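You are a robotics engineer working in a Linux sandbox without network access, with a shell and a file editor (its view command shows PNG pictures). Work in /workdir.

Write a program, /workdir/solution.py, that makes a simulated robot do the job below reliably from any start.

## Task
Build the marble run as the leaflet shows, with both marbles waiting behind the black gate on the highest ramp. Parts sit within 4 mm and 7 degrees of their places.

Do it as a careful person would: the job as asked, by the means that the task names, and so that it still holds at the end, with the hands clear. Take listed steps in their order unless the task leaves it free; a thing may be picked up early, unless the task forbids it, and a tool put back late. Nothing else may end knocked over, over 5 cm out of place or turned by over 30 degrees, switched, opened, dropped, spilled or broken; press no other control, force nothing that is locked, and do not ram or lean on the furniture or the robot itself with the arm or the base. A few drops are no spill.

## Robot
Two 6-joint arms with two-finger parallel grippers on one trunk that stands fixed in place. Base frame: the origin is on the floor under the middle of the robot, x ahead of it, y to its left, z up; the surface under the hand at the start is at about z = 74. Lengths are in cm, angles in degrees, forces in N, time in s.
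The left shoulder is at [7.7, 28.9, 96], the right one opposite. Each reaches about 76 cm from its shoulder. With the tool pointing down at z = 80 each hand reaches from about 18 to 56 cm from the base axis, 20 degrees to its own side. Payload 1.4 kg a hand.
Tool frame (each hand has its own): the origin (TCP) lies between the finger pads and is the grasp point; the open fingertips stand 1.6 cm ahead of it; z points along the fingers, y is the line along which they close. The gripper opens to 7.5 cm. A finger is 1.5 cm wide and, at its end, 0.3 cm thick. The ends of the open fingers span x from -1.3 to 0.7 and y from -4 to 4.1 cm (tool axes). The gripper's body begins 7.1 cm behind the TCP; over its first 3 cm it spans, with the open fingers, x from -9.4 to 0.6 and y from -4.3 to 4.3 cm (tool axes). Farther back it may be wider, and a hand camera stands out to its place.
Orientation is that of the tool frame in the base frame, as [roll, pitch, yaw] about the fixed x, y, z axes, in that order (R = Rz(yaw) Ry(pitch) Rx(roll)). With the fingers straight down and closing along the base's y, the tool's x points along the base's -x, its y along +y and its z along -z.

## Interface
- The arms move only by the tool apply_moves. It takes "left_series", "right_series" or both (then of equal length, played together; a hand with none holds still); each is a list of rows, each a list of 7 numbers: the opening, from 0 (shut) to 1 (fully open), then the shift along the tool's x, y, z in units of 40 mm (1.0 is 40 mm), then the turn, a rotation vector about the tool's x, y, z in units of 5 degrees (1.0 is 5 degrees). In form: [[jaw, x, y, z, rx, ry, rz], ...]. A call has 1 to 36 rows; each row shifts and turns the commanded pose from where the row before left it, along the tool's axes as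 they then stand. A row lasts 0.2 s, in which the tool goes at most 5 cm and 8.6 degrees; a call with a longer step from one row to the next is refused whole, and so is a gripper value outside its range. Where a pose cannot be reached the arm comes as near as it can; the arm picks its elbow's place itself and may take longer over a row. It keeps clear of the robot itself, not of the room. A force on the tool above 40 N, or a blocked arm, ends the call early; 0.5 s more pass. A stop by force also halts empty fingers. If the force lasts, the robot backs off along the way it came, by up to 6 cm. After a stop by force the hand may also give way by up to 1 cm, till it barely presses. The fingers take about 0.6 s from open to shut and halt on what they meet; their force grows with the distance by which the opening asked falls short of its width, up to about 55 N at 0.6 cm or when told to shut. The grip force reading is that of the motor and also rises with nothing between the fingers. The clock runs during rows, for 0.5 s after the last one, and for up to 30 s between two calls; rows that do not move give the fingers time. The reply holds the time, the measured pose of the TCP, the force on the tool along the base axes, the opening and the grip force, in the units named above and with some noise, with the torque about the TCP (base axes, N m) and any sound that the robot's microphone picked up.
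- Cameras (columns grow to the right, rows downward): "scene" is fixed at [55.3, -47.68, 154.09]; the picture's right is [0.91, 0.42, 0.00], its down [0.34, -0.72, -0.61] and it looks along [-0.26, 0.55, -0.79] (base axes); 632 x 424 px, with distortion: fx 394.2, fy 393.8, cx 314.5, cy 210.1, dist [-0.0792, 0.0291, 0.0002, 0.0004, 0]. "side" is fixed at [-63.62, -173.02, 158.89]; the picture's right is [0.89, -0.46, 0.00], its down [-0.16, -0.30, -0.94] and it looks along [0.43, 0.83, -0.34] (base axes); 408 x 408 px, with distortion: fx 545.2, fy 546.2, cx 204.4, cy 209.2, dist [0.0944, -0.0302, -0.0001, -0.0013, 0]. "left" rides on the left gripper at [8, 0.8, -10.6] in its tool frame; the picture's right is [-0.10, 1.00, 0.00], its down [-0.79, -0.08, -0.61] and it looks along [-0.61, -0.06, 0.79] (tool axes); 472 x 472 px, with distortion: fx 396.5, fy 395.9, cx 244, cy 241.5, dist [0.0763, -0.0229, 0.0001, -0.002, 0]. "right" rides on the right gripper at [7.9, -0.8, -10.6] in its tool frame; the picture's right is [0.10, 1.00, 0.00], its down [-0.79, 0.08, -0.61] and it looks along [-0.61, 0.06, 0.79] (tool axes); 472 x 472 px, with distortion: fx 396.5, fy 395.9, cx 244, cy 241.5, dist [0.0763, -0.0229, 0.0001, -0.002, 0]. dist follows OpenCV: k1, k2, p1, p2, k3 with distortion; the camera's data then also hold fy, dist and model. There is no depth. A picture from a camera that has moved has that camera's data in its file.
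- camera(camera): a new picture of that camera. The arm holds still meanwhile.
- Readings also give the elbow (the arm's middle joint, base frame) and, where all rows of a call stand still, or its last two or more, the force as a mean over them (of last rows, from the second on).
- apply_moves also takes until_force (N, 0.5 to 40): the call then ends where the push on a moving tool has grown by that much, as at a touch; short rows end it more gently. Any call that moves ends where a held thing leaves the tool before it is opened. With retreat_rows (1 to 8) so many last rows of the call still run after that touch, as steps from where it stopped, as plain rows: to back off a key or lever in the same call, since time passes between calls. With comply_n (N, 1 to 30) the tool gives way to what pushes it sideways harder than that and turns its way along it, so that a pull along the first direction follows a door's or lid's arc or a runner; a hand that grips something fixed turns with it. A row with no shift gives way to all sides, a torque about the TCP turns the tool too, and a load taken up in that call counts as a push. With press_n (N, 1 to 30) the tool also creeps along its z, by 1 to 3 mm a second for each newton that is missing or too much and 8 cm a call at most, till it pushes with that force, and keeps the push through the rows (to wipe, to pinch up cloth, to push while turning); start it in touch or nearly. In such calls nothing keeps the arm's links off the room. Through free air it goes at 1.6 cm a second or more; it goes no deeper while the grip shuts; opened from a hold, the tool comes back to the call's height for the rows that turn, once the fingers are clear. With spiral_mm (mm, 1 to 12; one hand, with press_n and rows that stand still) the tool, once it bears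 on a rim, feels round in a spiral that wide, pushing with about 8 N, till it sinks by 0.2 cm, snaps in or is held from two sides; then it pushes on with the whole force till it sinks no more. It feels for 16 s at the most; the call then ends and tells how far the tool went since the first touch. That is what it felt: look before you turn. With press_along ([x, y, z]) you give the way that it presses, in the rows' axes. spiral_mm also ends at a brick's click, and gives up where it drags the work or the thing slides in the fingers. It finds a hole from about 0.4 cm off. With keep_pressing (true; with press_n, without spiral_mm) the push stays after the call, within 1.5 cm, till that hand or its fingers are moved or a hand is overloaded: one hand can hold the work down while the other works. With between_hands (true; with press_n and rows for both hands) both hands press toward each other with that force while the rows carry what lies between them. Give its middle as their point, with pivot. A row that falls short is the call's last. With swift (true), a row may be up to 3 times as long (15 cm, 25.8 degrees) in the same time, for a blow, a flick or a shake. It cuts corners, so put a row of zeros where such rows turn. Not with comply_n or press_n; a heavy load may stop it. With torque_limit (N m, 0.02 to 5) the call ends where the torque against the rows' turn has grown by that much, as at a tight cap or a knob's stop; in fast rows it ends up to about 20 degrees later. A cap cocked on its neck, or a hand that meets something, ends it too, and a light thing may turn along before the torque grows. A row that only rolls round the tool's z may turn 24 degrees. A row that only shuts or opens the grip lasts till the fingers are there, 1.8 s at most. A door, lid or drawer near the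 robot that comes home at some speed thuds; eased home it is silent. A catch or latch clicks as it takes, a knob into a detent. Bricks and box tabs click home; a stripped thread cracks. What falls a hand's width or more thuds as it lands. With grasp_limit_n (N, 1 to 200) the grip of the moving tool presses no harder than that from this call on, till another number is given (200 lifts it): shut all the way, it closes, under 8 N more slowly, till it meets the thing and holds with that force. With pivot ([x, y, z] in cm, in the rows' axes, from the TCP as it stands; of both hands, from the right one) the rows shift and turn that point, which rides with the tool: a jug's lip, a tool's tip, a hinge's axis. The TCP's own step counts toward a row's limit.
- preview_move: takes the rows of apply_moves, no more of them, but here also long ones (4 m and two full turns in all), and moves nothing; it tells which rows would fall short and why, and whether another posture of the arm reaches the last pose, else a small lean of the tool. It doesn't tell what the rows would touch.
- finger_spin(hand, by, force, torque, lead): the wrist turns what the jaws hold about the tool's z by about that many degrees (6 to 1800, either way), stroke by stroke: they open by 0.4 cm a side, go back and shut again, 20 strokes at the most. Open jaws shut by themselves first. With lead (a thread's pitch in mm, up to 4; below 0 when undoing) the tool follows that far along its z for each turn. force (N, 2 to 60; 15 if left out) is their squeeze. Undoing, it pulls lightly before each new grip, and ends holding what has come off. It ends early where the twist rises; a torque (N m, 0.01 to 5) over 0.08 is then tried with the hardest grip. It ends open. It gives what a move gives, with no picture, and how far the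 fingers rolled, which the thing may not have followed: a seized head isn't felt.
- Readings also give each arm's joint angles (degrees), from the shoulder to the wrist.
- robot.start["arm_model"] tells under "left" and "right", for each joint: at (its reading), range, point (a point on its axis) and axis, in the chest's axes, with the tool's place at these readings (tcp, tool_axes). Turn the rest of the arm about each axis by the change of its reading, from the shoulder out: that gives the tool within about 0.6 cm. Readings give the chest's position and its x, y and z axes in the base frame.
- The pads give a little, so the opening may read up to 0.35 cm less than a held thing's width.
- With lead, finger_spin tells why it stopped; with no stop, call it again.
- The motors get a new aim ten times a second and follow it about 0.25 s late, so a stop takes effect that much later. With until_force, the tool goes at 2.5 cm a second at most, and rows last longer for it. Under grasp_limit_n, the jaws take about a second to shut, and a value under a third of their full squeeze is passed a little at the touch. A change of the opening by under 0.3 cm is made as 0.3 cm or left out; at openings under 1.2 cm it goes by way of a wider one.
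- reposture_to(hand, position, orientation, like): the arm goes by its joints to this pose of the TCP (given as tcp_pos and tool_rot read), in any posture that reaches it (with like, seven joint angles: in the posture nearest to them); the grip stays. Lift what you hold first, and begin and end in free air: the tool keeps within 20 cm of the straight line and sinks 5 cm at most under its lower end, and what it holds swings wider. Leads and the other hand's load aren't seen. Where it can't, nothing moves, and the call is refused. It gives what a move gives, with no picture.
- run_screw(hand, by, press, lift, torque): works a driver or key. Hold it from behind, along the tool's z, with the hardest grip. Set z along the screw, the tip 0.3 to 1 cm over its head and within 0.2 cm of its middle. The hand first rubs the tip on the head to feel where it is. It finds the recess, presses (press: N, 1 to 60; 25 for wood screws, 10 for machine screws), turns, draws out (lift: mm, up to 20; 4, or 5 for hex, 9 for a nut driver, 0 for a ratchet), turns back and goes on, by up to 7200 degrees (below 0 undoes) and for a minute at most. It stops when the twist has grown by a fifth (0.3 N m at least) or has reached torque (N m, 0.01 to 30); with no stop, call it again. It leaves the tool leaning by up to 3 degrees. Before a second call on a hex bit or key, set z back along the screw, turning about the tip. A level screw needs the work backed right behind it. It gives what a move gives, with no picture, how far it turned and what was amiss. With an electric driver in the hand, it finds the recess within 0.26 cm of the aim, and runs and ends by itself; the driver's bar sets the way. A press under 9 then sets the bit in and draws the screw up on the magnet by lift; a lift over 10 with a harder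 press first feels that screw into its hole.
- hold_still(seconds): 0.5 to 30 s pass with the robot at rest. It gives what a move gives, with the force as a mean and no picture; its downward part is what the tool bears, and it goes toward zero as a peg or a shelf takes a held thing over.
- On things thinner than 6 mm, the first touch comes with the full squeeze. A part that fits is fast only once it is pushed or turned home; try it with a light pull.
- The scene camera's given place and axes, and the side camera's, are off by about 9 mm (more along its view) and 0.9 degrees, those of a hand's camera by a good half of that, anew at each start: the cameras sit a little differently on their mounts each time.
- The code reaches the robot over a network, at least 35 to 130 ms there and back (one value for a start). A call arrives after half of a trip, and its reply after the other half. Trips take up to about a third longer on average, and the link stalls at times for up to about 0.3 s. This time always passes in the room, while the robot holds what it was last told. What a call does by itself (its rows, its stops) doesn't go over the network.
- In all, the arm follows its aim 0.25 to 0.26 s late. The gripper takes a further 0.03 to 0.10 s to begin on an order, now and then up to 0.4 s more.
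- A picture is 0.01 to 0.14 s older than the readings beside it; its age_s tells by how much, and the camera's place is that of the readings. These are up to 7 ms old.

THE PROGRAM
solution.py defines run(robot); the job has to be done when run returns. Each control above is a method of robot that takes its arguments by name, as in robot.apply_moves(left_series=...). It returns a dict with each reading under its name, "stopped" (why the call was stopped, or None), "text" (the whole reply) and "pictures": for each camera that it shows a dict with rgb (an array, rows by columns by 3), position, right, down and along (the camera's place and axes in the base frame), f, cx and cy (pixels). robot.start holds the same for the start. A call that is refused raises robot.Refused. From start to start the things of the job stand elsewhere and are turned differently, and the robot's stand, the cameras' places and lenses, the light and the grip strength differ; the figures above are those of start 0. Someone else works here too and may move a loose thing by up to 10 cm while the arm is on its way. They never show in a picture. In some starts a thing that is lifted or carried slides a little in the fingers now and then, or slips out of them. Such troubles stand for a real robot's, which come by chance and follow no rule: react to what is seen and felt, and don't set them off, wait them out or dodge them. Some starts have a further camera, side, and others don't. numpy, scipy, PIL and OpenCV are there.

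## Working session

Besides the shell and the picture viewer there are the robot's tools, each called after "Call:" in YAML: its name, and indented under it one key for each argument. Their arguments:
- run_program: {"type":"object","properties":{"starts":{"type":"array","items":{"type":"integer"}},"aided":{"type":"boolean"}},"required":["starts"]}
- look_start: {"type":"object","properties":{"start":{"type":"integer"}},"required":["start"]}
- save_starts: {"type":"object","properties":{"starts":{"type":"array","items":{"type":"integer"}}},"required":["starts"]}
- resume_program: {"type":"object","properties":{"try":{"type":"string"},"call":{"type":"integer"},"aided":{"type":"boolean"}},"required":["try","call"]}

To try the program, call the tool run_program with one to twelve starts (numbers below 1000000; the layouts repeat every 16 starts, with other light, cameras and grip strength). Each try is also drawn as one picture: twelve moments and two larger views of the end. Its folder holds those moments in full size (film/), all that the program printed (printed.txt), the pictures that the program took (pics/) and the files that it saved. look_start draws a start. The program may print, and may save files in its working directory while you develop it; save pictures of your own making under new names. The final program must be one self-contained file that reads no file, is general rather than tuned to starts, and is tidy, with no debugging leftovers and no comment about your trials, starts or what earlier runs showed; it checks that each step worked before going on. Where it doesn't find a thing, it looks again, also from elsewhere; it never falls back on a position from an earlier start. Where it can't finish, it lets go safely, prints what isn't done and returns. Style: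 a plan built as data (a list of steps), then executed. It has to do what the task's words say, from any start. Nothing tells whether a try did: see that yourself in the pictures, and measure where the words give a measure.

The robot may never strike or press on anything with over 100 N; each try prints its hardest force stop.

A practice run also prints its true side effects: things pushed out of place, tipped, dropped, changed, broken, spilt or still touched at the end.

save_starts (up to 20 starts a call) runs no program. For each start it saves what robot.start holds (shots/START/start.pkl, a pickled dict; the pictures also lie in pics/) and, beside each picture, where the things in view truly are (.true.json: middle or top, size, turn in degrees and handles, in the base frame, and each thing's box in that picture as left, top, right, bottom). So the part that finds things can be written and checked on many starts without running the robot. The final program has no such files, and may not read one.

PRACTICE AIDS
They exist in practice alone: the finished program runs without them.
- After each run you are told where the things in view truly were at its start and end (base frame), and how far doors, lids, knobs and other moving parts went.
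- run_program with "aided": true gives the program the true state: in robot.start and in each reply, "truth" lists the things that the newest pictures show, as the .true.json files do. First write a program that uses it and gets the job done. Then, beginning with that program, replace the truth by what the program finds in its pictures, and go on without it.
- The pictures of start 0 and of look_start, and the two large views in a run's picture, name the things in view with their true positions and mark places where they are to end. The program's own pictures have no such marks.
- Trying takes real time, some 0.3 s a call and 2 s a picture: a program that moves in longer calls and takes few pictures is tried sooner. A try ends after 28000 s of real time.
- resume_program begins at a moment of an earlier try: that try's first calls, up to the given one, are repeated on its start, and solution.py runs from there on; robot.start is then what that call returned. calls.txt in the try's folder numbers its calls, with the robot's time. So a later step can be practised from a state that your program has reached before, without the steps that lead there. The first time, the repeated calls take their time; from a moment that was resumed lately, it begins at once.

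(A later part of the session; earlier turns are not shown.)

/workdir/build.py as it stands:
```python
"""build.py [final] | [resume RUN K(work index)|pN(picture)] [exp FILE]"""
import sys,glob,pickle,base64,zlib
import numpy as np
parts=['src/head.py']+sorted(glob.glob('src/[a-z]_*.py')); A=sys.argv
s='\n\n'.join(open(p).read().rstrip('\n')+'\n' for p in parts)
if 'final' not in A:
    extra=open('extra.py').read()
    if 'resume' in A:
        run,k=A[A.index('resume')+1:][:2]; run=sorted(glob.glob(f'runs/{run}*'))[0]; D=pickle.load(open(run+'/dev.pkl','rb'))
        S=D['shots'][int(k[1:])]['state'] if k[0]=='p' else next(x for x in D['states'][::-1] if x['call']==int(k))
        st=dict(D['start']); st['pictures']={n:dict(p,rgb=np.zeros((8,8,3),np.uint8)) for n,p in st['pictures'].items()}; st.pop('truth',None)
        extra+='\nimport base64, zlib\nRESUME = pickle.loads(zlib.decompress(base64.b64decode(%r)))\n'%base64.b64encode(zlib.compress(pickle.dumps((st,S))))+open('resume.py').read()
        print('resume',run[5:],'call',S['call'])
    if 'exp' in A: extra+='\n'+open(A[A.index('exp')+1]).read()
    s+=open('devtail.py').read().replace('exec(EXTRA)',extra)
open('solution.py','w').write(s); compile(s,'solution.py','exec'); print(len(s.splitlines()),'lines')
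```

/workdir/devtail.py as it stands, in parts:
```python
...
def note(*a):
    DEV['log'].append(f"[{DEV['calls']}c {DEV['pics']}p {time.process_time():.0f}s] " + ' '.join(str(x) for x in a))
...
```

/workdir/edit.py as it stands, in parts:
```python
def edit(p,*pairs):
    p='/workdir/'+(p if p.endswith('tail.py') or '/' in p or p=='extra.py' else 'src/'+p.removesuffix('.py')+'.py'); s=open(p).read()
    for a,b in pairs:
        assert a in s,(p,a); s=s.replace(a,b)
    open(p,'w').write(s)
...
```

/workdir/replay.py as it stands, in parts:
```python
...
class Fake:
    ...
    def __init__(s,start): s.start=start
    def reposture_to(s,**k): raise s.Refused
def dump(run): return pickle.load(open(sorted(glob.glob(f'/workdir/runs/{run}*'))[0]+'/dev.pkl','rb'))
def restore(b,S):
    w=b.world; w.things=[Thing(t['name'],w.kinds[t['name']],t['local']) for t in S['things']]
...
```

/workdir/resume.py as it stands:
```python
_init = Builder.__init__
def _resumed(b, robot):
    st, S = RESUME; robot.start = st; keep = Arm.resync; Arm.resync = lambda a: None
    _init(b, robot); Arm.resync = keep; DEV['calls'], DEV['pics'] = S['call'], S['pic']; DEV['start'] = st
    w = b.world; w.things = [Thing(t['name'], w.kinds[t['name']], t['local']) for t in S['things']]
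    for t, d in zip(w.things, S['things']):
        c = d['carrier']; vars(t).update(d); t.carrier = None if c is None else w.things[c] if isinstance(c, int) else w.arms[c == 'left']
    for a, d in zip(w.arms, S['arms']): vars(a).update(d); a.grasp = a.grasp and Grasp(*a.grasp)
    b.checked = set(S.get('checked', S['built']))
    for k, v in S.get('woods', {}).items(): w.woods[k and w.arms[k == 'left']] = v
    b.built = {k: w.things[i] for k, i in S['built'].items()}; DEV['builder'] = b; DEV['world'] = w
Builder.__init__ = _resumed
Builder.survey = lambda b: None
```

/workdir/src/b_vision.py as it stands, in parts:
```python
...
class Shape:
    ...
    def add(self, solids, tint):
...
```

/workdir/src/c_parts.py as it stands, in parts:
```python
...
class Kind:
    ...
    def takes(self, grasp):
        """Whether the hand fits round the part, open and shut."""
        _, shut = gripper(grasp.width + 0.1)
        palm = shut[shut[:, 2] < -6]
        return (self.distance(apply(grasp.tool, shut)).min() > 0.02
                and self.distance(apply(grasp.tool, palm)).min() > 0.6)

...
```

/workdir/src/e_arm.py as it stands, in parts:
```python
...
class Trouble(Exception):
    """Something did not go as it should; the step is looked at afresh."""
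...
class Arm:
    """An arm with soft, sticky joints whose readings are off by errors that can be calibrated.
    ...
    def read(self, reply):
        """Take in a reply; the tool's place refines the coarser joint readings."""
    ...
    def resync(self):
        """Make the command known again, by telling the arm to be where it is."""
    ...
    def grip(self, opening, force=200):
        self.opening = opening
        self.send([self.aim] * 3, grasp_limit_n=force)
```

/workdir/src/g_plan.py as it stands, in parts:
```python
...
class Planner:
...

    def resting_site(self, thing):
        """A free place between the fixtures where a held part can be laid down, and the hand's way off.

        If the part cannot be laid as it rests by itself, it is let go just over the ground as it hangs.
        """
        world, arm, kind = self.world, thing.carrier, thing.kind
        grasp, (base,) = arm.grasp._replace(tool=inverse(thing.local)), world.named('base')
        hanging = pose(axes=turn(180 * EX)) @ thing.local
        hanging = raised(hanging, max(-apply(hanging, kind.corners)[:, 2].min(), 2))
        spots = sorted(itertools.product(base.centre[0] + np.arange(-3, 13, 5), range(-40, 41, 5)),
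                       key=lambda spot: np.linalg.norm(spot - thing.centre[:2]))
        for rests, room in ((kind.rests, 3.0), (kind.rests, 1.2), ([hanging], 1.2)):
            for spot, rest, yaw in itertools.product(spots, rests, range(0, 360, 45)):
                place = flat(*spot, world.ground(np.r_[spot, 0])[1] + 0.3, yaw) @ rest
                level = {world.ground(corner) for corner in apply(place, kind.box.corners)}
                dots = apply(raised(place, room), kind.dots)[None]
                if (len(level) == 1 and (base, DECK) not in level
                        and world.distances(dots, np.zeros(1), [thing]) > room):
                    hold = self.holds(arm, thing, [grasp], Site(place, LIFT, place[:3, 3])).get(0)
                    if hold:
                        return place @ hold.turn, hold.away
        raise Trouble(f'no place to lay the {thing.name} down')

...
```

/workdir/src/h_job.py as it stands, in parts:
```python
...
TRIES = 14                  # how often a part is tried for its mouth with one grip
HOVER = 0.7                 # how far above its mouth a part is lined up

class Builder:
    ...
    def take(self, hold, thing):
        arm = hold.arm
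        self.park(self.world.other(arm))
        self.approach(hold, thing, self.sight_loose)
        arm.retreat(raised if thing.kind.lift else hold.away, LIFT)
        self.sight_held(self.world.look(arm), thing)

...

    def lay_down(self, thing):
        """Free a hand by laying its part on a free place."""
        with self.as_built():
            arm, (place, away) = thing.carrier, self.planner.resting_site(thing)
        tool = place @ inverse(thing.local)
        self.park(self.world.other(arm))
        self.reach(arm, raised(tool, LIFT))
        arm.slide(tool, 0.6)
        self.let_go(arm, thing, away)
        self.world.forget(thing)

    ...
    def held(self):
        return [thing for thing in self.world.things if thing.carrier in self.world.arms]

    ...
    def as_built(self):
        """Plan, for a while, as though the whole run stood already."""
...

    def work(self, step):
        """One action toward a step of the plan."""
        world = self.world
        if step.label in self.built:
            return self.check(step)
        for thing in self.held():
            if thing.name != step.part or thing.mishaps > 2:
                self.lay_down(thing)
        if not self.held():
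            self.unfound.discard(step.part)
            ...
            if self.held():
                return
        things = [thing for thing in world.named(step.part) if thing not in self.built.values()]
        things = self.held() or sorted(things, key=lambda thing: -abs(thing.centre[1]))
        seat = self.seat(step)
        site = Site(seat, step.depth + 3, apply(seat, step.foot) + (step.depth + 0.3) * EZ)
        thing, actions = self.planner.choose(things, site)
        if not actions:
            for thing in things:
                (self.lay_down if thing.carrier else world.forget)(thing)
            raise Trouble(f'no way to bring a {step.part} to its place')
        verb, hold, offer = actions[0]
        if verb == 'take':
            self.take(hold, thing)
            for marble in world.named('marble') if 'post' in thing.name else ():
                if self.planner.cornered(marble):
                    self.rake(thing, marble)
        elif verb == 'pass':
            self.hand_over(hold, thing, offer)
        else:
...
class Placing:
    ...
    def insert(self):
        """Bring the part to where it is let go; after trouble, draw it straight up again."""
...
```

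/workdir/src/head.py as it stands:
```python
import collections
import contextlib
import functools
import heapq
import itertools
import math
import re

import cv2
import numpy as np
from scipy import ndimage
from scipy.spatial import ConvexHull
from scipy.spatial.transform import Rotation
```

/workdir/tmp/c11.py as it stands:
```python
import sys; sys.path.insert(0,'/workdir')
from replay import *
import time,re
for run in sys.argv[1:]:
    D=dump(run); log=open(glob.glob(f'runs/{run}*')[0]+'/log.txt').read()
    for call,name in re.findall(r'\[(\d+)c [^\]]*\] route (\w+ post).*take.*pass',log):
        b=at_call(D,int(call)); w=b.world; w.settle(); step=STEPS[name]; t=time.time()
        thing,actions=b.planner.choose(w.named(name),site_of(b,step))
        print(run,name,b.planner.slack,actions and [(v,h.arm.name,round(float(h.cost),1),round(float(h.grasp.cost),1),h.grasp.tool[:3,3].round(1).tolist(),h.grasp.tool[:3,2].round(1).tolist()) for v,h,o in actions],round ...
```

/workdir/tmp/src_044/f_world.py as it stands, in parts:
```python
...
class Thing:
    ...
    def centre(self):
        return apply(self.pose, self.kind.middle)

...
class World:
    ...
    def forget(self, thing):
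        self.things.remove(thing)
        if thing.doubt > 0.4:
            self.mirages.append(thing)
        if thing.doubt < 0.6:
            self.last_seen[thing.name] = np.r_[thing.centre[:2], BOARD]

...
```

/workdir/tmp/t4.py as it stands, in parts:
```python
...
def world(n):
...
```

```bash
cd /workdir && cat > tmp/e4.py <<'EOF'
import sys; sys.path.insert(0,'/workdir')
from edit import *
edit('g_plan',('''    def resting_site(self, thing):
        """A free place between the fixtures where a held part can be laid down, and the hand's way off.
''','''    def resting_site(self, thing, near):
        """A free place near a point where a held part can be laid down, and the hand's way off.
'''),
("""        spots = sorted(itertools.product(base.centre[0] + np.arange(-3, 13, 5), range(-40, 41, 5)),
                       key=lambda spot: np.linalg.norm(spot - thing.centre[:2]))
""","""        spots = sorted(itertools.product(range(29, 55, 5), range(-40, 41, 5)),
                       key=lambda spot: np.linalg.norm(spot - near[:2]))
"""),
("for spot, rest, yaw in itertools.product(spots, rests, range(0, 360, 45)):","for rest, spot, yaw in itertools.product(rests, spots, range(0, 360, 45)):"))
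edit('h_job',('''    def lay_down(self, thing):
        """Free a hand by laying its part on a free place."""
        with self.as_built():
            arm, (place, away) = thing.carrier, self.planner.resting_site(thing)
''','''    def lay_down(self, thing, near=None):
        """Free a hand by laying its part on a free place."""
        with self.as_built():
            arm, (place, away) = thing.carrier, self.planner.resting_site(thing, thing.centre if near is None else near)
'''),
("""            for thing in things:
                (self.lay_down if thing.carrier else world.forget)(thing)
            raise Trouble(f'no way to bring a {step.part} to its place')
""","""            self.relay(things)
            raise Trouble(f'no direct way to bring a {step.part} to its place')
"""),
('''    def work(self, step):
''','''    def relay(self, things):
        """Lay one of these parts where both hands reach it; those that none can take are looked for anew."""
        for thing in things:
            for hold in () if thing.carrier else self.planner.takes(thing)[:1]:
                self.take(hold, thing)
            if thing.carrier:
                return self.lay_down(thing, MIDDLE)
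            self.world.forget(thing)

    def work(self, step):
'''),
("HOVER = 0.7 ","MIDDLE = np.array([36, 0])  # where both hands reach best\nHOVER = 0.7 "))
EOF
python3 tmp/e4.py; grep -n "lay_down\|resting_site" extra.py; python3 - <<'EOF'
import re
s=open('/workdir/replay.py').read()
s=s.replace("    def reposture_to(s,**k): raise s.Refused\n","    def reposture_to(s,**k): raise s.Refused\n    def preview_move(s,**k): return {'text':'every row is in reach'}\n")
open('/workdir/replay.py','w').write(s)
EOF
cat src/e_arm.py
```

```text
# ---------------------------------------------------------------- one arm

class Trouble(Exception):
    """Something did not go as it should; the step is looked at afresh."""


@contextlib.contextmanager
def reporting():
    """Tell of trouble, and go on."""
    try:
        yield
    except Trouble as trouble:
        print(trouble)


SAG = np.array([0, 0.02, 0.11, 0.2, 1.1, 0])              # degrees for each N m of weight
FRICTION = np.array([[0.5, 0.44, 0.35, 0.88, 0.78, 0.82],   # degrees of aim that it swallows,
                     [0, 0.12, 0.17, 0.15, 0.2, 0]])       # and more for each N m
PULSE_GAIN = np.array([0.45, 0.9, 0.7, 0.55, 0.5, 0.5])
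LEAST_STEP = np.array([0.25, 0.2, 0.25, 0.03, 0.03, 0.06])
NIMBLE = np.array([0.12, 0.12, 0.12, 0.6, 0.6, 1.5])        # how gladly a joint is used to trim
ERROR_SPREAD = np.array([[2.0] * 6,                             # joint offsets
                         [1e-3, 0.15, 0.2, 0.4, 0.8, 0.5],      # bending for each N m
                         [1.2, 1.2, 0.7, 0.5, 0.5, 0.5],        # pose of the arm's foot
                         [0.2, 0.2, 0.2, 1.0, 1.0, 1.0]]).ravel()   # pose of the hand
BALL_RADII = np.array([5.0, 5.0, 6.0, 5.0, 4.5, 4.5, 5.0, 5.0, 4.5, 4.5])


class Arm:
    """An arm with soft, sticky joints whose readings are off by errors that can be calibrated.

    q is the joints' reading, aim what they were last told, and pose the tool's true pose.
    """

    def __init__(self, robot, name):
        start = robot.start
        self.robot, self.name = robot, name
        self.chain = Chain(start['arm_model'][name], start['chest position'])
        self.slack, self.stiction = np.ones((2, 2, 6))  # learnt factors on friction, down and up
        self.set_errors(np.zeros(len(ERROR_SPREAD)))
        self.read(start)
        self.mount = inverse(self.chain.tool(self.q)) @ Picture(start['pictures'][name]).eye
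        self.opening, self.calibrated, self.grasp = self.width, False, None
        self.wary = False                               # whether the robot has stopped it before
        self.resync()

    def set_errors(self, errors):
        self.errors = errors
        self.offsets, self.bending, foot, hand = errors.reshape(4, 6)
        self.foot, self.hand = swung(np.eye(4), foot, self.chain.foot), nudge(hand)

    def true_angles(self, q):
        q = q + self.offsets
        return q + self.bending * self.chain.torques(q)

    def tool(self, q):
        return self.foot @ self.chain.tool(self.true_angles(q)) @ self.hand

    @property
    def pose(self):
        return self.tool(self.q)

    def joints_for(self, tool):
        """Readings at which the tool truly has these poses, and their room to the limits."""
        angles, room = self.chain.solve(inverse(self.foot) @ tool @ inverse(self.hand))
        q = angles - self.offsets - self.bending * self.chain.torques(angles)
        return q, np.where(room > -6, self.chain.room(q), room)

    def centred(self, held):
        """A held part's pose in the hand, put straight between the pads."""
        return nudge(six_of(held @ self.grasp.tool) * (1, 0, 1, 0, 1, 0)) @ inverse(self.grasp.tool)

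    def balls(self, q):
        """Centres of balls that cover the arm from the shoulder to the hand."""
        points, pins, tool = self.chain.links(self.true_angles(q))
        shoulder, elbow, wrist, pivot = np.moveaxis(points, -2, 0)
        centres = [shoulder + (elbow - shoulder) * k for k in (0.4, 0.7, 1)]
        centres += [elbow + (wrist - elbow) * k for k in (0.25, 0.5, 0.75, 1)]
        centres += [pivot, pivot - 5 * self.chain.hand * pins[..., 4, :], pivot + 5 * tool[..., :3, 2]]
        return apply(self.foot, np.stack(centres, axis=-2))

    def bodies(self):
        """The hand and the links as they hide things from a camera, each with its pose."""
        shape, balls = Shape(), np.r_[[self.chain.foot - 8 * EZ], self.balls(self.q)]
        corners = 3.8 * np.r_[np.eye(3), -np.eye(3), unit(list(itertools.product((-1, 1), repeat=3)))]
        shape.solids = [Solid(np.r_[balls[a] + corners, balls[b] + corners])
                        for a, b in ((0, 3), (3, 7), (7, 10), (8, 9))]
        return [(hand_shape(self.width, False), self.pose), (shape, np.eye(4))]

    def calibrate(self, sights, base, doubt):
        """Fit the errors to sights of the base: (reading, its pose to the camera, covariance).

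        The base may stand about doubt cm off the given pose. Returns its fitted pose and the worst misfit.
        """
        qs, seens, covers = map(np.array, zip(*sights))
        whiten = inverse(np.linalg.cholesky(covers + np.diag([0.08] * 3 + [0.13] * 3) ** 2))
        centre = pose(base[:3, 3])

        def placed(z):
            return swung(base, doubt * np.r_[z[:2], 0, 0, 0, z[2]], base[:3, 3])

        def misses(z):
            self.set_errors(z[3:] * ERROR_SPREAD)
            off = inverse(centre) @ self.tool(qs) @ self.mount @ seens @ inverse(placed(z)) @ centre
            return np.r_[(whiten @ six_of(off)[..., None]).ravel(), z]

        z = np.zeros(3 + len(ERROR_SPREAD))
        for _ in range(4):
            now = misses(z)
            slopes = np.array([misses(z + step) - now for step in 1e-3 * np.eye(len(z))]).T * 1e3
            z = z - np.linalg.lstsq(slopes, now, rcond=None)[0]
        return placed(z), np.linalg.norm(misses(z)[:-len(z)].reshape(-1, 6), axis=1).max()

    def read(self, reply):
        """Take in a reply; the tool's place refines the coarser joint readings."""
        q = np.array(reply[self.name + '_joint angles'])[JOINTS]
        place = self.chain.tool(q)[:3, 3]
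        slopes = self.chain.slopes(q, place)[:3]
        off = np.array(reply[self.name + '_tcp_pos']) - place
        self.q = q + slopes.T @ np.linalg.solve(slopes @ slopes.T + 0.1 * np.eye(3), off)
        self.width = reply[self.name + '_grip_width']

    def resync(self):
        """Make the command known again, by telling the arm to be where it is."""
        self.aim = self.q.copy()
        tool = self.chain.tool(self.q)
        try:
            self.read(self.robot.reposture_to(
                hand=self.name, position=tool[:3, 3].tolist(), like=np.insert(self.q, 2, 0).tolist(),
                orientation=Rotation.from_matrix(tool[:3, :3]).as_euler('xyz', degrees=True).tolist()))
        except self.robot.Refused:
            pass

    def rows(self, path, opening):
        """The robot's rows for a path of joint aims."""
        tools = self.chain.tool(np.array(path))
        steps = six_of(inverse(tools[:-1]) @ tools[1:]) / (4, 4, 4, 5, 5, 5)
        return np.c_[np.full(len(steps), min(opening / 7.5, 1)), steps]

    def refused(self, qs, opening):
        """For each of a row of postures, whether the robot would stop short of it to keep clear of itself."""
        try:
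            reply = self.robot.preview_move(**{self.name + '_series': self.rows([self.aim, *qs], opening).tolist()})
        except self.robot.Refused:
            return [True] * len(qs)
        short = re.findall(r'\d+', reply['text'].partition('fall short')[2].partition('(')[0])
        return [str(row + 1) in short for row in range(len(qs))]

    def send(self, aims, **options):
        """Play joint aims, one to a row."""
        path = [self.aim]
        for aim in np.clip(aims, self.chain.limits[0] + 0.2, self.chain.limits[1] - 0.2):
            distance, angle = gap(*self.chain.tool(np.array([path[-1], aim])))
            path += list(np.linspace(path[-1], aim, int(max(distance / 4.6, angle / 8)) + 2)[1:])
        rows = self.rows(path, self.opening)
        for some in np.array_split(rows, math.ceil(len(rows) / 36)):
            reply = self.robot.apply_moves(**{self.name + '_series': some.tolist()}, **options)
            self.read(reply)
            if reply['stopped'] or 'out of reach' in reply['text']:
                self.wary |= not reply['stopped']
                self.resync()
                raise Trouble(f"the {self.name} arm was stopped: {reply['stopped'] or 'out of reach'}")
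        self.aim = path[-1]

    def lengths(self, path):
        """How long each step of a joint path is, in cm or the like."""
        tools = self.chain.tool(path)
        steps = six_of(inverse(tools[:-1]) @ tools[1:])
        return np.max([np.linalg.norm(steps[:, :3], axis=1), np.linalg.norm(steps[:, 3:], axis=1) / 1.9,
                       np.abs(np.diff(path, axis=0)).max(axis=1) / 2], axis=0)

    def lead(self, q, way=0, factors=np.ones((2, 6))):
        """The aim that holds the joints at q, or just makes them move on up or down."""
        torques = self.chain.torques(q)
        friction = (FRICTION[0] + FRICTION[1] * np.abs(torques)) * np.where(way > 0, *factors[::-1])
        return q - SAG * torques + way * friction

    @staticmethod
    def learn(factors, way, short):
        """Correct the factors on friction by how far the joints fell short."""
        for j in np.flatnonzero(way):
            side = int(way[j] > 0)
            factors[side, j] = np.clip(factors[side, j] + np.clip(short[j], -0.2, 0.2), 0.4, 1.9)

    def follow(self, path, pace, free=True):
        """Go along a joint path at some cm a row, each joint led by the width of its friction."""
        times = np.r_[0, np.cumsum(self.lengths(path) / pace + 1e-6)]
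        ticks = np.linspace(0, times[-1], math.ceil(times[-1]) + 1)
        qs = np.array([np.interp(ticks, times, joint) for joint in path.T]).T
        qs = np.r_[qs[:1], qs[:1], qs, qs[-1:], qs[-1:]]
        qs = (qs[:-2] + 2 * qs[1:-1] + qs[2:]) / 4
        way, aims, moving = np.zeros(6), [], np.ptp(path, axis=0) > 0.12
        for before, q in zip(qs, qs[1:]):
            way = np.where(np.abs(q - before) > 0.004, np.sign(q - before), way)
            aims.append(self.lead(q, way, self.slack))
        self.send(np.where(moving, aims + aims[-1:] * 2 + [self.lead(path[-1])], self.aim))
        if free and np.abs(path[-1] - self.q).max() > 1.5:
            self.resync()
        elif free:
            way *= np.abs(path[-1] - path[0]) > 2
            self.learn(self.slack, way, 0.2 * (path[-1] - self.q) * way)

    def line(self, goal, partly=False):
        """The joint path on which the tool goes straight to a pose, or partly: as far as it can."""
        now = self.pose
        step = six_of(inverse(now) @ goal)
        count = math.ceil(max(np.linalg.norm(step[:3]), np.linalg.norm(step[3:]) / 2)) + 2
        path, room = self.joints_for(np.array([now @ nudge(step * k) for k in np.linspace(0, 1, count)]))
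        able = np.cumprod(room[1:] >= min(0.5, room[0])) > 0
        if not able[0 if partly else -1]:
            raise Trouble(f'the {self.name} arm cannot reach that far')
        return np.r_[[self.q], path[1:][able]]

    def slide(self, goal, pace=0.8, free=True):
        self.follow(self.line(goal), pace, free)

    def retreat(self, away, distance):
        """Draw the hand out of a tight place, as far as it can go."""
        self.follow(self.line(away(self.pose, distance), True), 0.65)

    def pulse(self, step):
        """Move joints by fractions of a degree, with a short push beyond their friction."""
        way, before = np.sign(step), self.q
        push = self.lead(before, way, self.stiction) + step / PULSE_GAIN
        self.send(np.where(way, [self.lead(before), push, push, self.lead(before + step)], self.aim))
        self.learn(self.stiction, way, 0.4 * (before + step - self.q) * way / PULSE_GAIN)

    def miss(self, goal, point, sinking):
        """What is left to go for a point on the hand, and how the joints act on that.

        If the shoulder is yet to sink to the goal's height, it is what will be left then.
        """
        now = self.pose
        at = apply(now, point)
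        left = np.r_[apply(goal, point) - at, turn_of(goal[:3, :3] @ now[:3, :3].T)]
        slopes = self.chain.slopes(self.true_angles(self.q), apply(inverse(self.foot), at))
        if sinking:
            across = np.eye(6) - np.outer(slopes[:, 1] / slopes[2, 1], np.eye(6)[2])
            return across @ left, across @ slopes
        return left, slopes

    def trim(self, goal, point, near, straight, sinking=False):
        """One pulse that brings a point on the hand toward a goal. True if none is needed.

        near is the miss (cm) that is put up with along each axis, straight that in degrees.
        """
        scale = np.r_[np.ones(3) * near, [straight] * 3]
        left, slopes = self.miss(goal, point, sinking)
        left, slopes = left / scale, slopes / scale[:, None]
        if np.linalg.norm(left.reshape(2, 3), axis=1).max() < 1:
            return True
        for _ in range(2):
            step = np.linalg.solve(slopes.T @ slopes + np.diag(0.12 / NIMBLE ** 2), slopes.T @ left)
            slopes = slopes * (np.abs(step) > LEAST_STEP)
        step[np.abs(step) < LEAST_STEP] = 0
        if step.any():
            self.pulse(step / max(1, np.abs(step).max() / 1.5))
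        return not step.any()

    def sink(self, point, drop):
        """Lower a point on the hand by the shoulder alone, so that no other joint jerks."""
        _, slopes = self.miss(self.pose, point, False)
        self.follow(np.array([self.q, self.q - np.eye(6)[1] * drop / slopes[2, 1]]), 0.15, free=False)

    def relax(self):
        """Stop pushing on whatever the hand has met."""
        self.send([self.lead(self.q)] * 2)

    def grip(self, opening, force=200):
        self.opening = opening
        self.send([self.aim] * 3, grasp_limit_n=force)
```

```bash
cd /workdir && python3 tmp/c11.py 043_start131; python3 build.py resume 043_start131 101
```

```text
043_start131 blue post 0.4 None 2.8
resume 043_start131 call 101
2978 lines
```

Call:
resume_program:
  try: "043_start131"
  call: 101
  aided: true

```text
start 131: the program ran to its end; ended at 1234 s after 489 calls; force stops 0; side effects: none; picture: runs/047_start131/film.png
truly, at the start (base frame, cm): marble run base middle [55.9, 5.6, 75.5], turned 66.0 degrees; catch cup middle [46.4, -21.9, 76.3], turned -89.0 degrees; red post middle [59.9, -21.2, 83.2], turned -89.0 degrees; wooden ramp middle [38.3, 30.0, 78.4], turned -88.0 degrees; yellow post middle [60.0, -28.7, 81.4], turned -89.0 degrees; wooden ramp middle [44.7, 30.3, 78.4], turned -88.0 degrees; green post middle [53.9, -21.3, 79.6], turned -89.0 degrees; wooden ramp middle [51.1, 30.5, 78.4], turned -88.0 degrees; blue post middle [54.0, -28.8, 77.8], turned -89.0 degrees; wooden ramp middle [57.5, 30.8, 78.4], turned -88.0 degrees; start gate middle [46.5, -29.9, 76.7], turned -89.0 degrees; glass marble middle [44.4, -14.0, 75.2], turned -144.0 degrees; glass marble middle [39.2, -28.0, 76.3], turned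 -89.0 degrees; ramp board middle [47.1, 30.4, 75.6], turned -88.0 degrees; post board middle [49.0, -25.4, 75.1], turned -89.0 degrees
truly, at the end (base frame, cm): marble run base middle [55.9, 5.6, 75.5], turned 66.0 degrees; catch cup middle [52.4, 13.9, 78.0], turned -68.0 degrees; red post middle [50.8, 9.0, 82.9], turned -24.0 degrees; wooden ramp middle [52.0, 0.8, 88.8], turned -24.0 degrees; yellow post middle [52.5, 0.5, 81.1], turned -24.0 degrees; wooden ramp middle [60.7, 1.7, 85.2], turned 66.0 degrees; green post middle [61.0, 2.2, 79.3], turned -24.0 degrees; wooden ramp middle [59.8, 10.4, 81.6], turned 156.0 degrees; blue post middle [59.3, 10.7, 77.5], turned 66.0 degrees; wooden ramp middle [51.1, 9.5, 92.4], turned -114.0 degrees; start gate middle [49.6, 6.4, 93.4], turned 66.0 degrees; glass marble middle [51.3, 10.0, 93.3], turned -147.0 degrees; glass marble middle [50.2, 7.8, 93.0], turned 27.0 degrees
blue post: no direct way to bring a blue post to its place
The marble run is built.
[590c 224p 131s] end, robot time 1233.9
```

```bash
cd /workdir && python3 score.py 047; ./st 047; ./lg 047_start131 | head -30 | cut -c1-200; python3 build.py
```

```text
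047_start131 cup 1.6| post 0.5 0.5 0.5 0.5| ramp 0.3/0 0.3/0 0.3/0 0.3/0| gate 0.8/0t4| marble 1.4 0.9 WORST 1.6
047_start131 tries: | troubles 1 stops 0 forget 1 [590c 224p 131s] end, robot time 1233.9
[101c 39p 2s] WORK blue post
[101c 39p 9s] route blue post [54.18 -29.11 77.86] None
[101c 39p 9s] route blue post [54.18 -29.11 77.86] None
[135c 39p 10s] route blue post [54.18 -29.11 77.86] None
[138c 40p 11s] loose blue post [54.14 -29.1 77.75] .87/101 [-.11 -.02 .06 -.5 1.25 -1.52]
[141c 41p 12s] loose blue post [54.12 -29.13 77.76] .86/81 [-.11 -. .08 -.23 1.04 -.42]
[144c 41p 12s] grip right 0 1.92
[146c 42p 12s] held by right .84/80 [.03 -.02 -.11 .26 -1.96 -.19]
[147c 42p 12s] resync right
[151c 42p 12s] grip right 5.6 5.61
[152c 42p 12s] forget blue post [33.89 -.09 77.16]
[152c 42p 12s] TROUBLE no direct way to bring a blue post to its place
[152c 42p 12s] WORK blue post
[154c 43p 15s] route blue post [33.83 -.24 76.9] ['take left 1.0 [-.4 . 2.] [.5 . -.9]', 'put left 1.1 [-.4 . 2.] [.5 . -.9]']
[157c 44p 15s] loose blue post [33.89 -.43 76.93] .93/139 [.06 -.19 .03 -. .22 1.39]
[159c 45p 15s] loose blue post [33.8 -.48 76.95] .93/138 [-.09 -.05 .01 .09 .06 .4]
[161c 45p 15s] grip left 0 1.92
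[163c 46p 15s] held by left .85/86 [.01 -.02 -.02 . -.01 -.06]
[163c 46p 15s] WORK blue post
[163c 46p 16s] route blue post [33.84 -.37 81.21] ['put left 1.1 [-.4 . 2.2] [.5 . -.9]']
[170c 49p 17s] lined up h 3.03 [-.01 -.02 -.6 .08 .14] bias [. . -.] TRUE [6.07 -1.35 3.9] yaw -1 tilt 1 err [-.07 .07 .03]
[174c 50p 17s] pressed to 1.10: h 1.09 F [-7.7 1.9 -1.5] slid [. -. .] TRUE [6.04 -1.03 1.9] yaw -1 tilt 0 err [-.06 .02 .09]
[177c 51p 17s] pressed to -.40: h .21 F [-10.6 4.3 -.2] slid [. -. .] TRUE [6.04 -1.03 1.1] yaw 0 tilt 1 err [-.07 -. .01]
[180c 52p 18s] pressed to -.90: h .02 F [-8.1 2.5 -.5] slid [. -. .] TRUE [6.04 -1.03 .9] yaw 0 tilt 1 err [-.06 -.02 .02]
[180c 52p 18s] entered h .02 TRUE [6.04 -1.03 .9] yaw 0 tilt 1 err [-.06 -.02 .02]
[181c 52p 18s] grip left 5.6 5.61
[183c 53p 18s] CHECK blue post right .73/251/0.3 .67/79/0.7 .71/93/0.7 [-.02 .06 .01 -.24 -.02 .14] TRUE [6.04 -1.03 .9] yaw 0 tilt 0 err [-.04 .03 -.]
[183c 53p 18s] WORK ramp on the blue post
[183c 53p 18s] route ramp [57.79 30.52 78.55] None
[183c 53p 19s] route ramp [51.34 30.29 78.55] ['take left .7 [4.7 . 3.1] [-.3 . -.9]', 'put left 2.1 [4.7 . 3.1] [-.3 . -.9]']
2962 lines
```

```bash
cd /workdir && grep -l "left the tool" runs/*/log.txt; for f in $(grep -l "left the tool" runs/*/log.txt | head -8); do r=$(basename $(dirname $f)); echo "== $r"; ./lg $r | grep -B4 -A5 -m1 "left the tool" | cut -c1-190; done; cat tmp/x13.py; cat resume.py
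```

```text
runs/026_start6/log.txt
runs/031_start11/log.txt
== 026_start6
[251c 83p 56s] grip left 0 3.72
[253c 84p 56s] held by left .70/329 [.03 -.01 -.04 -.11 .07 -.52]
[253c 84p 56s] WORK ramp on the yellow post
[253c 84p 57s] route ramp [48.58 21.54 83.01] ['put left 2.2 [1.8 -. 3.7] [-.3 . -.9]']
[254c 84p 57s] STOP apply_moves stopped in row 6 (left hand): the held thing left the tool; the commanded pose is now the measured one t: 527.6 | left_tcp_pos: [50.62, 18.75, 88.87] | left_t
[254c 84p 57s] resync left
[255c 84p 57s] TROUBLE the left arm was stopped: stopped in row 6 (left hand): the held thing left the tool; the commanded pose is now the measured one
[256c 84p 57s] grip left 0 .0
[256c 84p 57s] forget ramp [49.98 21.09 88.27]
[256c 84p 57s] WORK ramp on the yellow post
== 031_start11
[209c 74p 86s] grip right 0 1.93
[211c 75p 86s] held by right .94/188 [-.34 -. .48 .05 -.09 .15]
[211c 75p 86s] WORK yellow post
[211c 75p 87s] route yellow post [48.56 -37.46 85.09] ['put right .5 [. -. 6.4] [.3 . -.9]']
[212c 75p 88s] STOP apply_moves stopped in row 7 (right hand): the held thing left the tool; the commanded pose is now the measured one t: 489.8 | left_tcp_pos: [19.14, 41.89, 120.39] | left
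[212c 75p 88s] resync right
[213c 75p 88s] TROUBLE the right arm was stopped: stopped in row 7 (right hand): the held thing left the tool; the commanded pose is now the measured one
[214c 75p 88s] grip right 0 .0
[214c 75p 88s] forget yellow post [50.16 -37.68 96.65]
[214c 75p 88s] WORK yellow post
def run(robot):
    b = Builder(robot); w = b.world; step = STEPS['gate']; thing, = b.held(); arm = thing.carrier
    seat = b.seat(step); site = Site(seat, step.depth + 3, apply(seat, step.foot) + (step.depth + 0.3) * EZ)
    _, actions = b.planner.choose([thing], site); hold = actions[0][1]
    thing.relabel(inverse(hold.turn)); P = Placing(b, thing, step); b.park(w.other(arm)); b.reach(arm, P.goal(step.depth + 3)); P.sight(False)
    mouth = step.depth
    def off():
        S = b.seat(step); return (S[:3, :3].T @ (apply(arm.pose, P.foot) - S[:3, 3]) - (0, 0, mouth)).round(2)
    for ox, oy in [(0, .08), (0, -.08), (.08, 0), (-.08, 0), (0, 0), (.08, .08), (-.08, -.08), (.08, -.08), (-.08, .08), (0, .15), (0, -.15), (0.15, 0)]:
        P.offset = b.seat(step)[:3, :3] @ (ox, oy, 0)
        q, _ = arm.joints_for(P.goal(mouth)); q[1] += HOVER / arm.chain.slopes(q, apply(P.goal(mouth), P.foot))[2, 1]
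        arm.slide(arm.tool(q), 0.6); P.line_up(mouth, True); o1 = off()
        arm.sink(P.foot, max(P.height - mouth + 0.35, 0.1)); P.sight(); o2 = off(); n = DEV['pics']
        P.press(mouth - 1.0); o3 = off()
        note('EXP', (ox, oy), 'lined', o1, 'sunk', o2, 'pic', n, 'pressed', o3)
        arm.slide(P.goal(mouth + 1.6), 0.6); P.sight()
_init = Builder.__init__
def _resumed(b, robot):
    st, S = RESUME; robot.start = st; keep = Arm.resync; Arm.resync = lambda a: None
    _init(b, robot); Arm.resync = keep; DEV['calls'], DEV['pics'] = S['call'], S['pic']; DEV['start'] = st
    w = b.world; w.things = [Thing(t['name'], w.kinds[t['name']], t['local']) for t in S['things']]
    for t, d in zip(w.things, S['things']):
        c = d['carrier']; vars(t).update(d); t.carrier = None if c is None else w.things[c] if isinstance(c, int) else w.arms[c == 'left']
    for a, d in zip(w.arms, S['arms']): vars(a).update(d); a.grasp = a.grasp and Grasp(*a.grasp)
    b.checked = set(S.get('checked', S['built']))
    for k, v in S.get('woods', {}).items(): w.woods[k and w.arms[k == 'left']] = v
    b.built = {k: w.things[i] for k, i in S['built'].items()}; DEV['builder'] = b; DEV['world'] = w
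Builder.__init__ = _resumed
Builder.survey = lambda b: None
```

```bash
cd /workdir && cat > tmp/xdrop.py <<'EOF'
_rng = np.random.default_rng(int(time.time()) % 100000) if 'time' in globals() else np.random.default_rng()
_work, _send = Builder.work, Arm.send
DROP = {'armed': None, 'done': set()}
def _dwork(b, step):
    if b.held() and step.label not in DROP['done'] and b.held()[0].name == step.part:
        DROP['done'].add(step.label)
        if _rng.random() < {'gate': 0.9, 'cup': 0.5, 'marble': 0.4, 'ramp': 0.2}.get(step.part, 0.3):
            DROP['armed'] = b.held()[0]
    return _work(b, step)
def _dsend(arm, aims, **options):
    thing = DROP['armed']
    if thing is not None and thing.carrier is arm and len(aims) > 10:
        DROP['armed'] = None
        _send(arm, aims[:_rng.integers(4, 9)])
        arm.grip(min(arm.width + 2.5, 7.5)); note('DROPPED', thing.name, thing.centre)
        arm.resync()
        raise Trouble('the held thing left the tool')
    return _send(arm, aims, **options)
Builder.work, Arm.send = _dwork, _dsend
EOF
python3 build.py exp tmp/xdrop.py
```

```text
2982 lines
```

Call:
run_program:
  starts: [144,146,148,149]
  aided: true

```text
start 144: the program ran to its end; ended at 12364 s after 2125 calls; force stops 0; side effects: none; picture: runs/048_start144/film.png
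truly, at the start (base frame, cm): marble run base middle [41.3, -2.3, 75.5], turned -94.0 degrees; catch cup middle [31.9, -22.5, 76.3], turned -93.0 degrees; red post middle [45.4, -22.8, 83.2], turned -93.0 degrees; wooden ramp middle [24.0, 22.3, 78.4], turned -71.0 degrees; yellow post middle [45.0, -30.3, 81.4], turned -93.0 degrees; wooden ramp middle [30.1, 24.5, 78.4], turned -71.0 degrees; green post middle [39.4, -22.5, 79.6], turned -93.0 degrees; wooden ramp middle [36.1, 26.6, 78.4], turned -71.0 degrees; blue post middle [35.7, -30.2, 77.8], turned 119.0 degrees; wooden ramp middle [43.7, 23.7, 78.1], turned -68.0 degrees; start gate middle [31.5, -30.5, 76.7], turned -93.0 degrees; glass marble middle [21.8, -11.6, 75.2], turned 93.0 degrees; glass marble middle [24.3, -28.1, 76.3], turned -93.0 degrees; ramp board middle [32.3, 25.2, 75.6], turned -71.0 degrees; post board middle [34.2, -26.2, 75.1], turned -93.0 degrees; marble run leaflet middle [66.9, 4.3, 87.3], turned -95.0 degrees
truly, at the end (base frame, cm): marble run base middle [41.3, -2.3, 75.5], turned -94.0 degrees; catch cup middle [47.5, -8.8, 78.0], turned -96.0 degrees; red post middle [47.2, -3.7, 82.9], turned -4.0 degrees; wooden ramp middle [43.3, 3.6, 88.8], turned 176.0 degrees; yellow post middle [42.7, 3.6, 81.1], turned -94.0 degrees; wooden ramp middle [45.4, 15.3, 75.9], turned -24.0 degrees; green post middle [35.4, -0.9, 79.3], turned -94.0 degrees; wooden ramp middle [39.3, -8.2, 81.6], turned -4.0 degrees; blue post middle [39.9, -8.3, 77.5], turned 86.0 degrees; wooden ramp middle [35.4, -0.3, 85.2], turned -94.0 degrees; start gate middle [31.5, -30.5, 76.7], turned -93.0 degrees; glass marble middle [21.8, -11.6, 75.2], turned 93.0 degrees; glass marble middle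 [24.3, -28.1, 76.3], turned -93.0 degrees
cup: the held thing left the tool
blue post: the held thing left the tool
blue post: no direct way to bring a blue post to its place
blue post: no direct way to bring a blue post to its place
blue post: the blue post is not where it was
blue post: the blue post is not where it was
blue post: no direct way to bring a blue post to its place
blue post: no direct way to bring a blue post to its place
blue post: the way to the blue post is not as planned
blue post: no direct way to bring a blue post to its place
blue post: the way to the blue post is not as planned
ramp on the green post: the held thing left the tool
yellow post: the held thing left the tool
red post: the held thing left the tool
red post: the way to the red post is not as planned
red post: the way to the red post is not as planned
ramp on the red post: no direct way to bring a ramp to its place
ramp on the red post: the ramp is not where it was
ramp on the red post: no direct way to bring a ramp to its place
ramp on the red post: no direct way to bring a ramp to its place
ramp on the red post: the ramp is not where it was
ramp on the red post: no direct way to bring a ramp to its place
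ramp on the red post: no direct way to bring a ramp to its place
ramp on the red post: the ramp is not where it was
ramp on the red post: the ramp is not where it was
ramp on the red post: no direct way to bring a ramp to its place
ramp on the red post: no direct way to bring a ramp to its place
ramp on the red post: the ramp is not where it was
ramp on the red post: the ramp is not where it was
ramp on the red post: the ramp is not where it was
ramp on the red post: no direct way to bring a ramp to its place
ramp on the red post: no direct way to bring a ramp to its place
ramp on the red post: the ramp is not where it was
ramp on the red post: the ramp is not where it was
Giving up: the ramp on the red post cannot be put in its place
Not done: ramp on the red post, gate, first marble, second marble
[2125c 594p 9702s] end, robot time 12364.2

start 146: the program ran to its end; ended at 11105 s after 1933 calls; force stops 0; side effects: mr ramp2 on the floor; picture: runs/048_start146/film.png
truly, at the start (base frame, cm): marble run base middle [44.0, 4.0, 75.5], turned 153.0 degrees; catch cup middle [41.0, -21.9, 76.3], turned -90.0 degrees; red post middle [54.5, -21.4, 83.2], turned -90.0 degrees; wooden ramp middle [34.5, 29.4, 78.4], turned -93.0 degrees; yellow post middle [54.6, -28.9, 81.4], turned -90.0 degrees; wooden ramp middle [40.8, 29.1, 78.4], turned -93.0 degrees; green post middle [48.5, -21.4, 79.6], turned -90.0 degrees; wooden ramp middle [47.2, 28.7, 78.4], turned -93.0 degrees; blue post middle [48.6, -28.9, 77.8], turned -90.0 degrees; wooden ramp middle [53.6, 28.4, 78.4], turned -93.0 degrees; start gate middle [41.1, -29.9, 76.7], turned -90.0 degrees; glass marble middle [29.3, -14.4, 75.2], turned 56.0 degrees; glass marble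 middle [33.8, -27.9, 76.3], turned -90.0 degrees; post board middle [43.6, -25.4, 75.1], turned -90.0 degrees; ramp board middle [43.2, 29.0, 75.6], turned -93.0 degrees
truly, at the end (base frame, cm): marble run base middle [44.0, 4.0, 75.5], turned 153.0 degrees; catch cup middle [35.6, 0.8, 78.0], turned -140.0 degrees; red post middle [40.4, -0.9, 82.9], turned -117.0 degrees; wooden ramp middle [39.4, 8.2, 81.6], turned -117.0 degrees; yellow post middle [48.9, 0.4, 81.1], turned -27.0 degrees; wooden ramp middle [-6.8, -30.6, 3.2], turned 55.0 degrees; green post middle [47.6, 8.9, 79.3], turned -27.0 degrees; wooden ramp middle [48.6, -0.2, 88.8], turned 63.0 degrees; blue post middle [39.1, 7.6, 77.5], turned 63.0 degrees; wooden ramp middle [48.1, 8.6, 85.2], turned 153.0 degrees; start gate middle [41.1, -29.9, 76.7], turned -90.0 degrees; glass marble middle [29.3, -14.4, 75.2], turned 56.0 degrees; glass marble middle [33.8, -27.9, 76.3], turned -90.0 degrees
cup: the held thing left the tool
blue post: the held thing left the tool
ramp on the green post: the held thing left the tool
yellow post: the held thing left the tool
red post: the held thing left the tool
ramp on the red post: the ramp is not where it was
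ramp on the red post: the ramp is not where it was
ramp on the red post: the ramp is not where it was
ramp on the red post: the ramp is not where it was
ramp on the red post: no direct way to bring a ramp to its place
ramp on the red post: the ramp is not where it was
ramp on the red post: the ramp is not where it was
ramp on the red post: no direct way to bring a ramp to its place
ramp on the red post: no direct way to bring a ramp to its place
ramp on the red post: no direct way to bring a ramp to its place
ramp on the red post: the ramp is not where it was
ramp on the red post: the ramp is not where it was
ramp on the red post: the ramp is not where it was
ramp on the red post: no direct way to bring a ramp to its place
ramp on the red post: no direct way to bring a ramp to its place
ramp on the red post: no direct way to bring a ramp to its place
ramp on the red post: no direct way to bring a ramp to its place
ramp on the red post: no direct way to bring a ramp to its place
Giving up: the ramp on the red post cannot be put in its place
Not done: ramp on the red post, gate, first marble, second marble
[1933c 505p 8972s] end, robot time 11105.0

start 148: the program ran to its end; ended at 1255 s after 614 calls; force stops 0; side effects: none; picture: runs/048_start148/film.png
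truly, at the start (base frame, cm): marble run base middle [42.1, -7.0, 75.5], turned -71.0 degrees; catch cup middle [36.4, -31.7, 76.3], turned 124.0 degrees; red post middle [48.8, -32.4, 83.2], turned -91.0 degrees; wooden ramp middle [32.2, 23.0, 78.4], turned -101.0 degrees; yellow post middle [48.7, -39.9, 81.4], turned -91.0 degrees; wooden ramp middle [38.5, 21.7, 78.4], turned -101.0 degrees; green post middle [42.8, -32.3, 79.6], turned -91.0 degrees; wooden ramp middle [44.6, 15.8, 78.1], turned -96.0 degrees; blue post middle [42.7, -39.8, 77.8], turned -91.0 degrees; wooden ramp middle [51.1, 19.3, 78.4], turned -101.0 degrees; start gate middle [35.1, -40.6, 76.7], turned -91.0 degrees; glass marble middle [28.0, -31.5, 76.3], turned -91.0 degrees; glass marble middle [27.9, -38.5, 76.3], turned -91.0 degrees; ramp board middle [40.9, 21.3, 75.6], turned -101.0 degrees; post board middle [37.7, -36.2, 75.1], turned -91.0 degrees; marble run leaflet middle [72.3, -13.2, 87.3], turned -77.0 degrees
truly, at the end (base frame, cm): marble run base middle [42.1, -7.0, 75.5], turned -71.0 degrees; catch cup middle [50.3, -10.6, 78.0], turned 142.0 degrees; red post middle [48.1, -6.1, 82.9], turned -71.0 degrees; wooden ramp middle [42.6, -13.2, 81.6], turned 19.0 degrees; yellow post middle [41.2, -1.0, 81.1], turned 19.0 degrees; wooden ramp middle [36.0, -7.4, 85.2], turned -71.0 degrees; green post middle [36.1, -8.0, 79.3], turned -161.0 degrees; wooden ramp middle [48.4, -6.6, 92.4], turned 109.0 degrees; blue post middle [43.1, -13.0, 77.5], turned -71.0 degrees; wooden ramp middle [41.8, -0.8, 88.8], turned -161.0 degrees; start gate middle [47.3, -3.3, 93.4], turned -71.0 degrees; glass marble middle [48.6, -7.1, 93.3], turned -18.0 degrees; glass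 marble middle [47.8, -4.7, 93.0], turned 139.0 degrees
cup: the held thing left the tool
green post: the held thing left the tool
green post: the green post is not where it was
The marble run is built.
[614c 236p 171s] end, robot time 1255.0

start 149: the program ran to its end; ended at 1311 s after 563 calls; force stops 0; side effects: none; picture: runs/048_start149/film.png
truly, at the start (base frame, cm): marble run base middle [34.1, 2.8, 75.5], turned 60.0 degrees; catch cup middle [32.3, -20.5, 76.3], turned -102.0 degrees; red post middle [45.6, -22.9, 83.2], turned -102.0 degrees; wooden ramp middle [24.5, 27.6, 78.4], turned -83.0 degrees; yellow post middle [44.0, -30.2, 81.4], turned -102.0 degrees; wooden ramp middle [30.9, 28.4, 78.4], turned -83.0 degrees; green post middle [39.8, -21.6, 79.6], turned -102.0 degrees; wooden ramp middle [37.2, 29.2, 78.4], turned -83.0 degrees; blue post middle [38.6, -25.4, 77.8], turned -14.0 degrees; wooden ramp middle [43.6, 30.0, 78.4], turned -83.0 degrees; start gate middle [30.6, -28.3, 76.7], turned -102.0 degrees; glass marble middle [25.4, -17.9, 76.3], turned -102.0 degrees; glass marble middle [23.9, -24.7, 76.3], turned -102.0 degrees; ramp board middle [33.2, 28.7, 75.6], turned -83.0 degrees; post board middle [34.0, -24.4, 75.1], turned -102.0 degrees; marble run leaflet middle [70.2, 0.6, 87.3], turned -80.0 degrees
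truly, at the end (base frame, cm): marble run base middle [34.1, 2.8, 75.5], turned 60.0 degrees; catch cup middle [31.2, 11.3, 78.0], turned 109.0 degrees; red post middle [29.4, 6.7, 82.9], turned -30.0 degrees; wooden ramp middle [29.7, -1.6, 88.8], turned -29.0 degrees; yellow post middle [30.2, -1.9, 81.1], turned -119.0 degrees; wooden ramp middle [38.5, -1.6, 85.2], turned 61.0 degrees; green post middle [38.8, -1.1, 79.3], turned -30.0 degrees; wooden ramp middle [29.6, 7.2, 92.4], turned -120.0 degrees; blue post middle [37.9, 7.5, 77.5], turned -120.0 degrees; wooden ramp middle [38.4, 7.2, 81.6], turned 150.0 degrees; start gate middle [27.9, 4.2, 93.4], turned -120.0 degrees; glass marble middle [29.8, 7.6, 93.3], turned 124.0 degrees; glass marble middle [28.7, 5.4, 93.0], turned 28.0 degrees
ramp on the green post: the held thing left the tool
yellow post: the held thing left the tool
gate: the held thing left the tool
gate: the gate was not gripped as meant
gate: the way to the gate is not as planned
first marble: the held thing left the tool
second marble: the way to the marble is not as planned
The marble run is built.
[563c 199p 200s] end, robot time 1311.1
```

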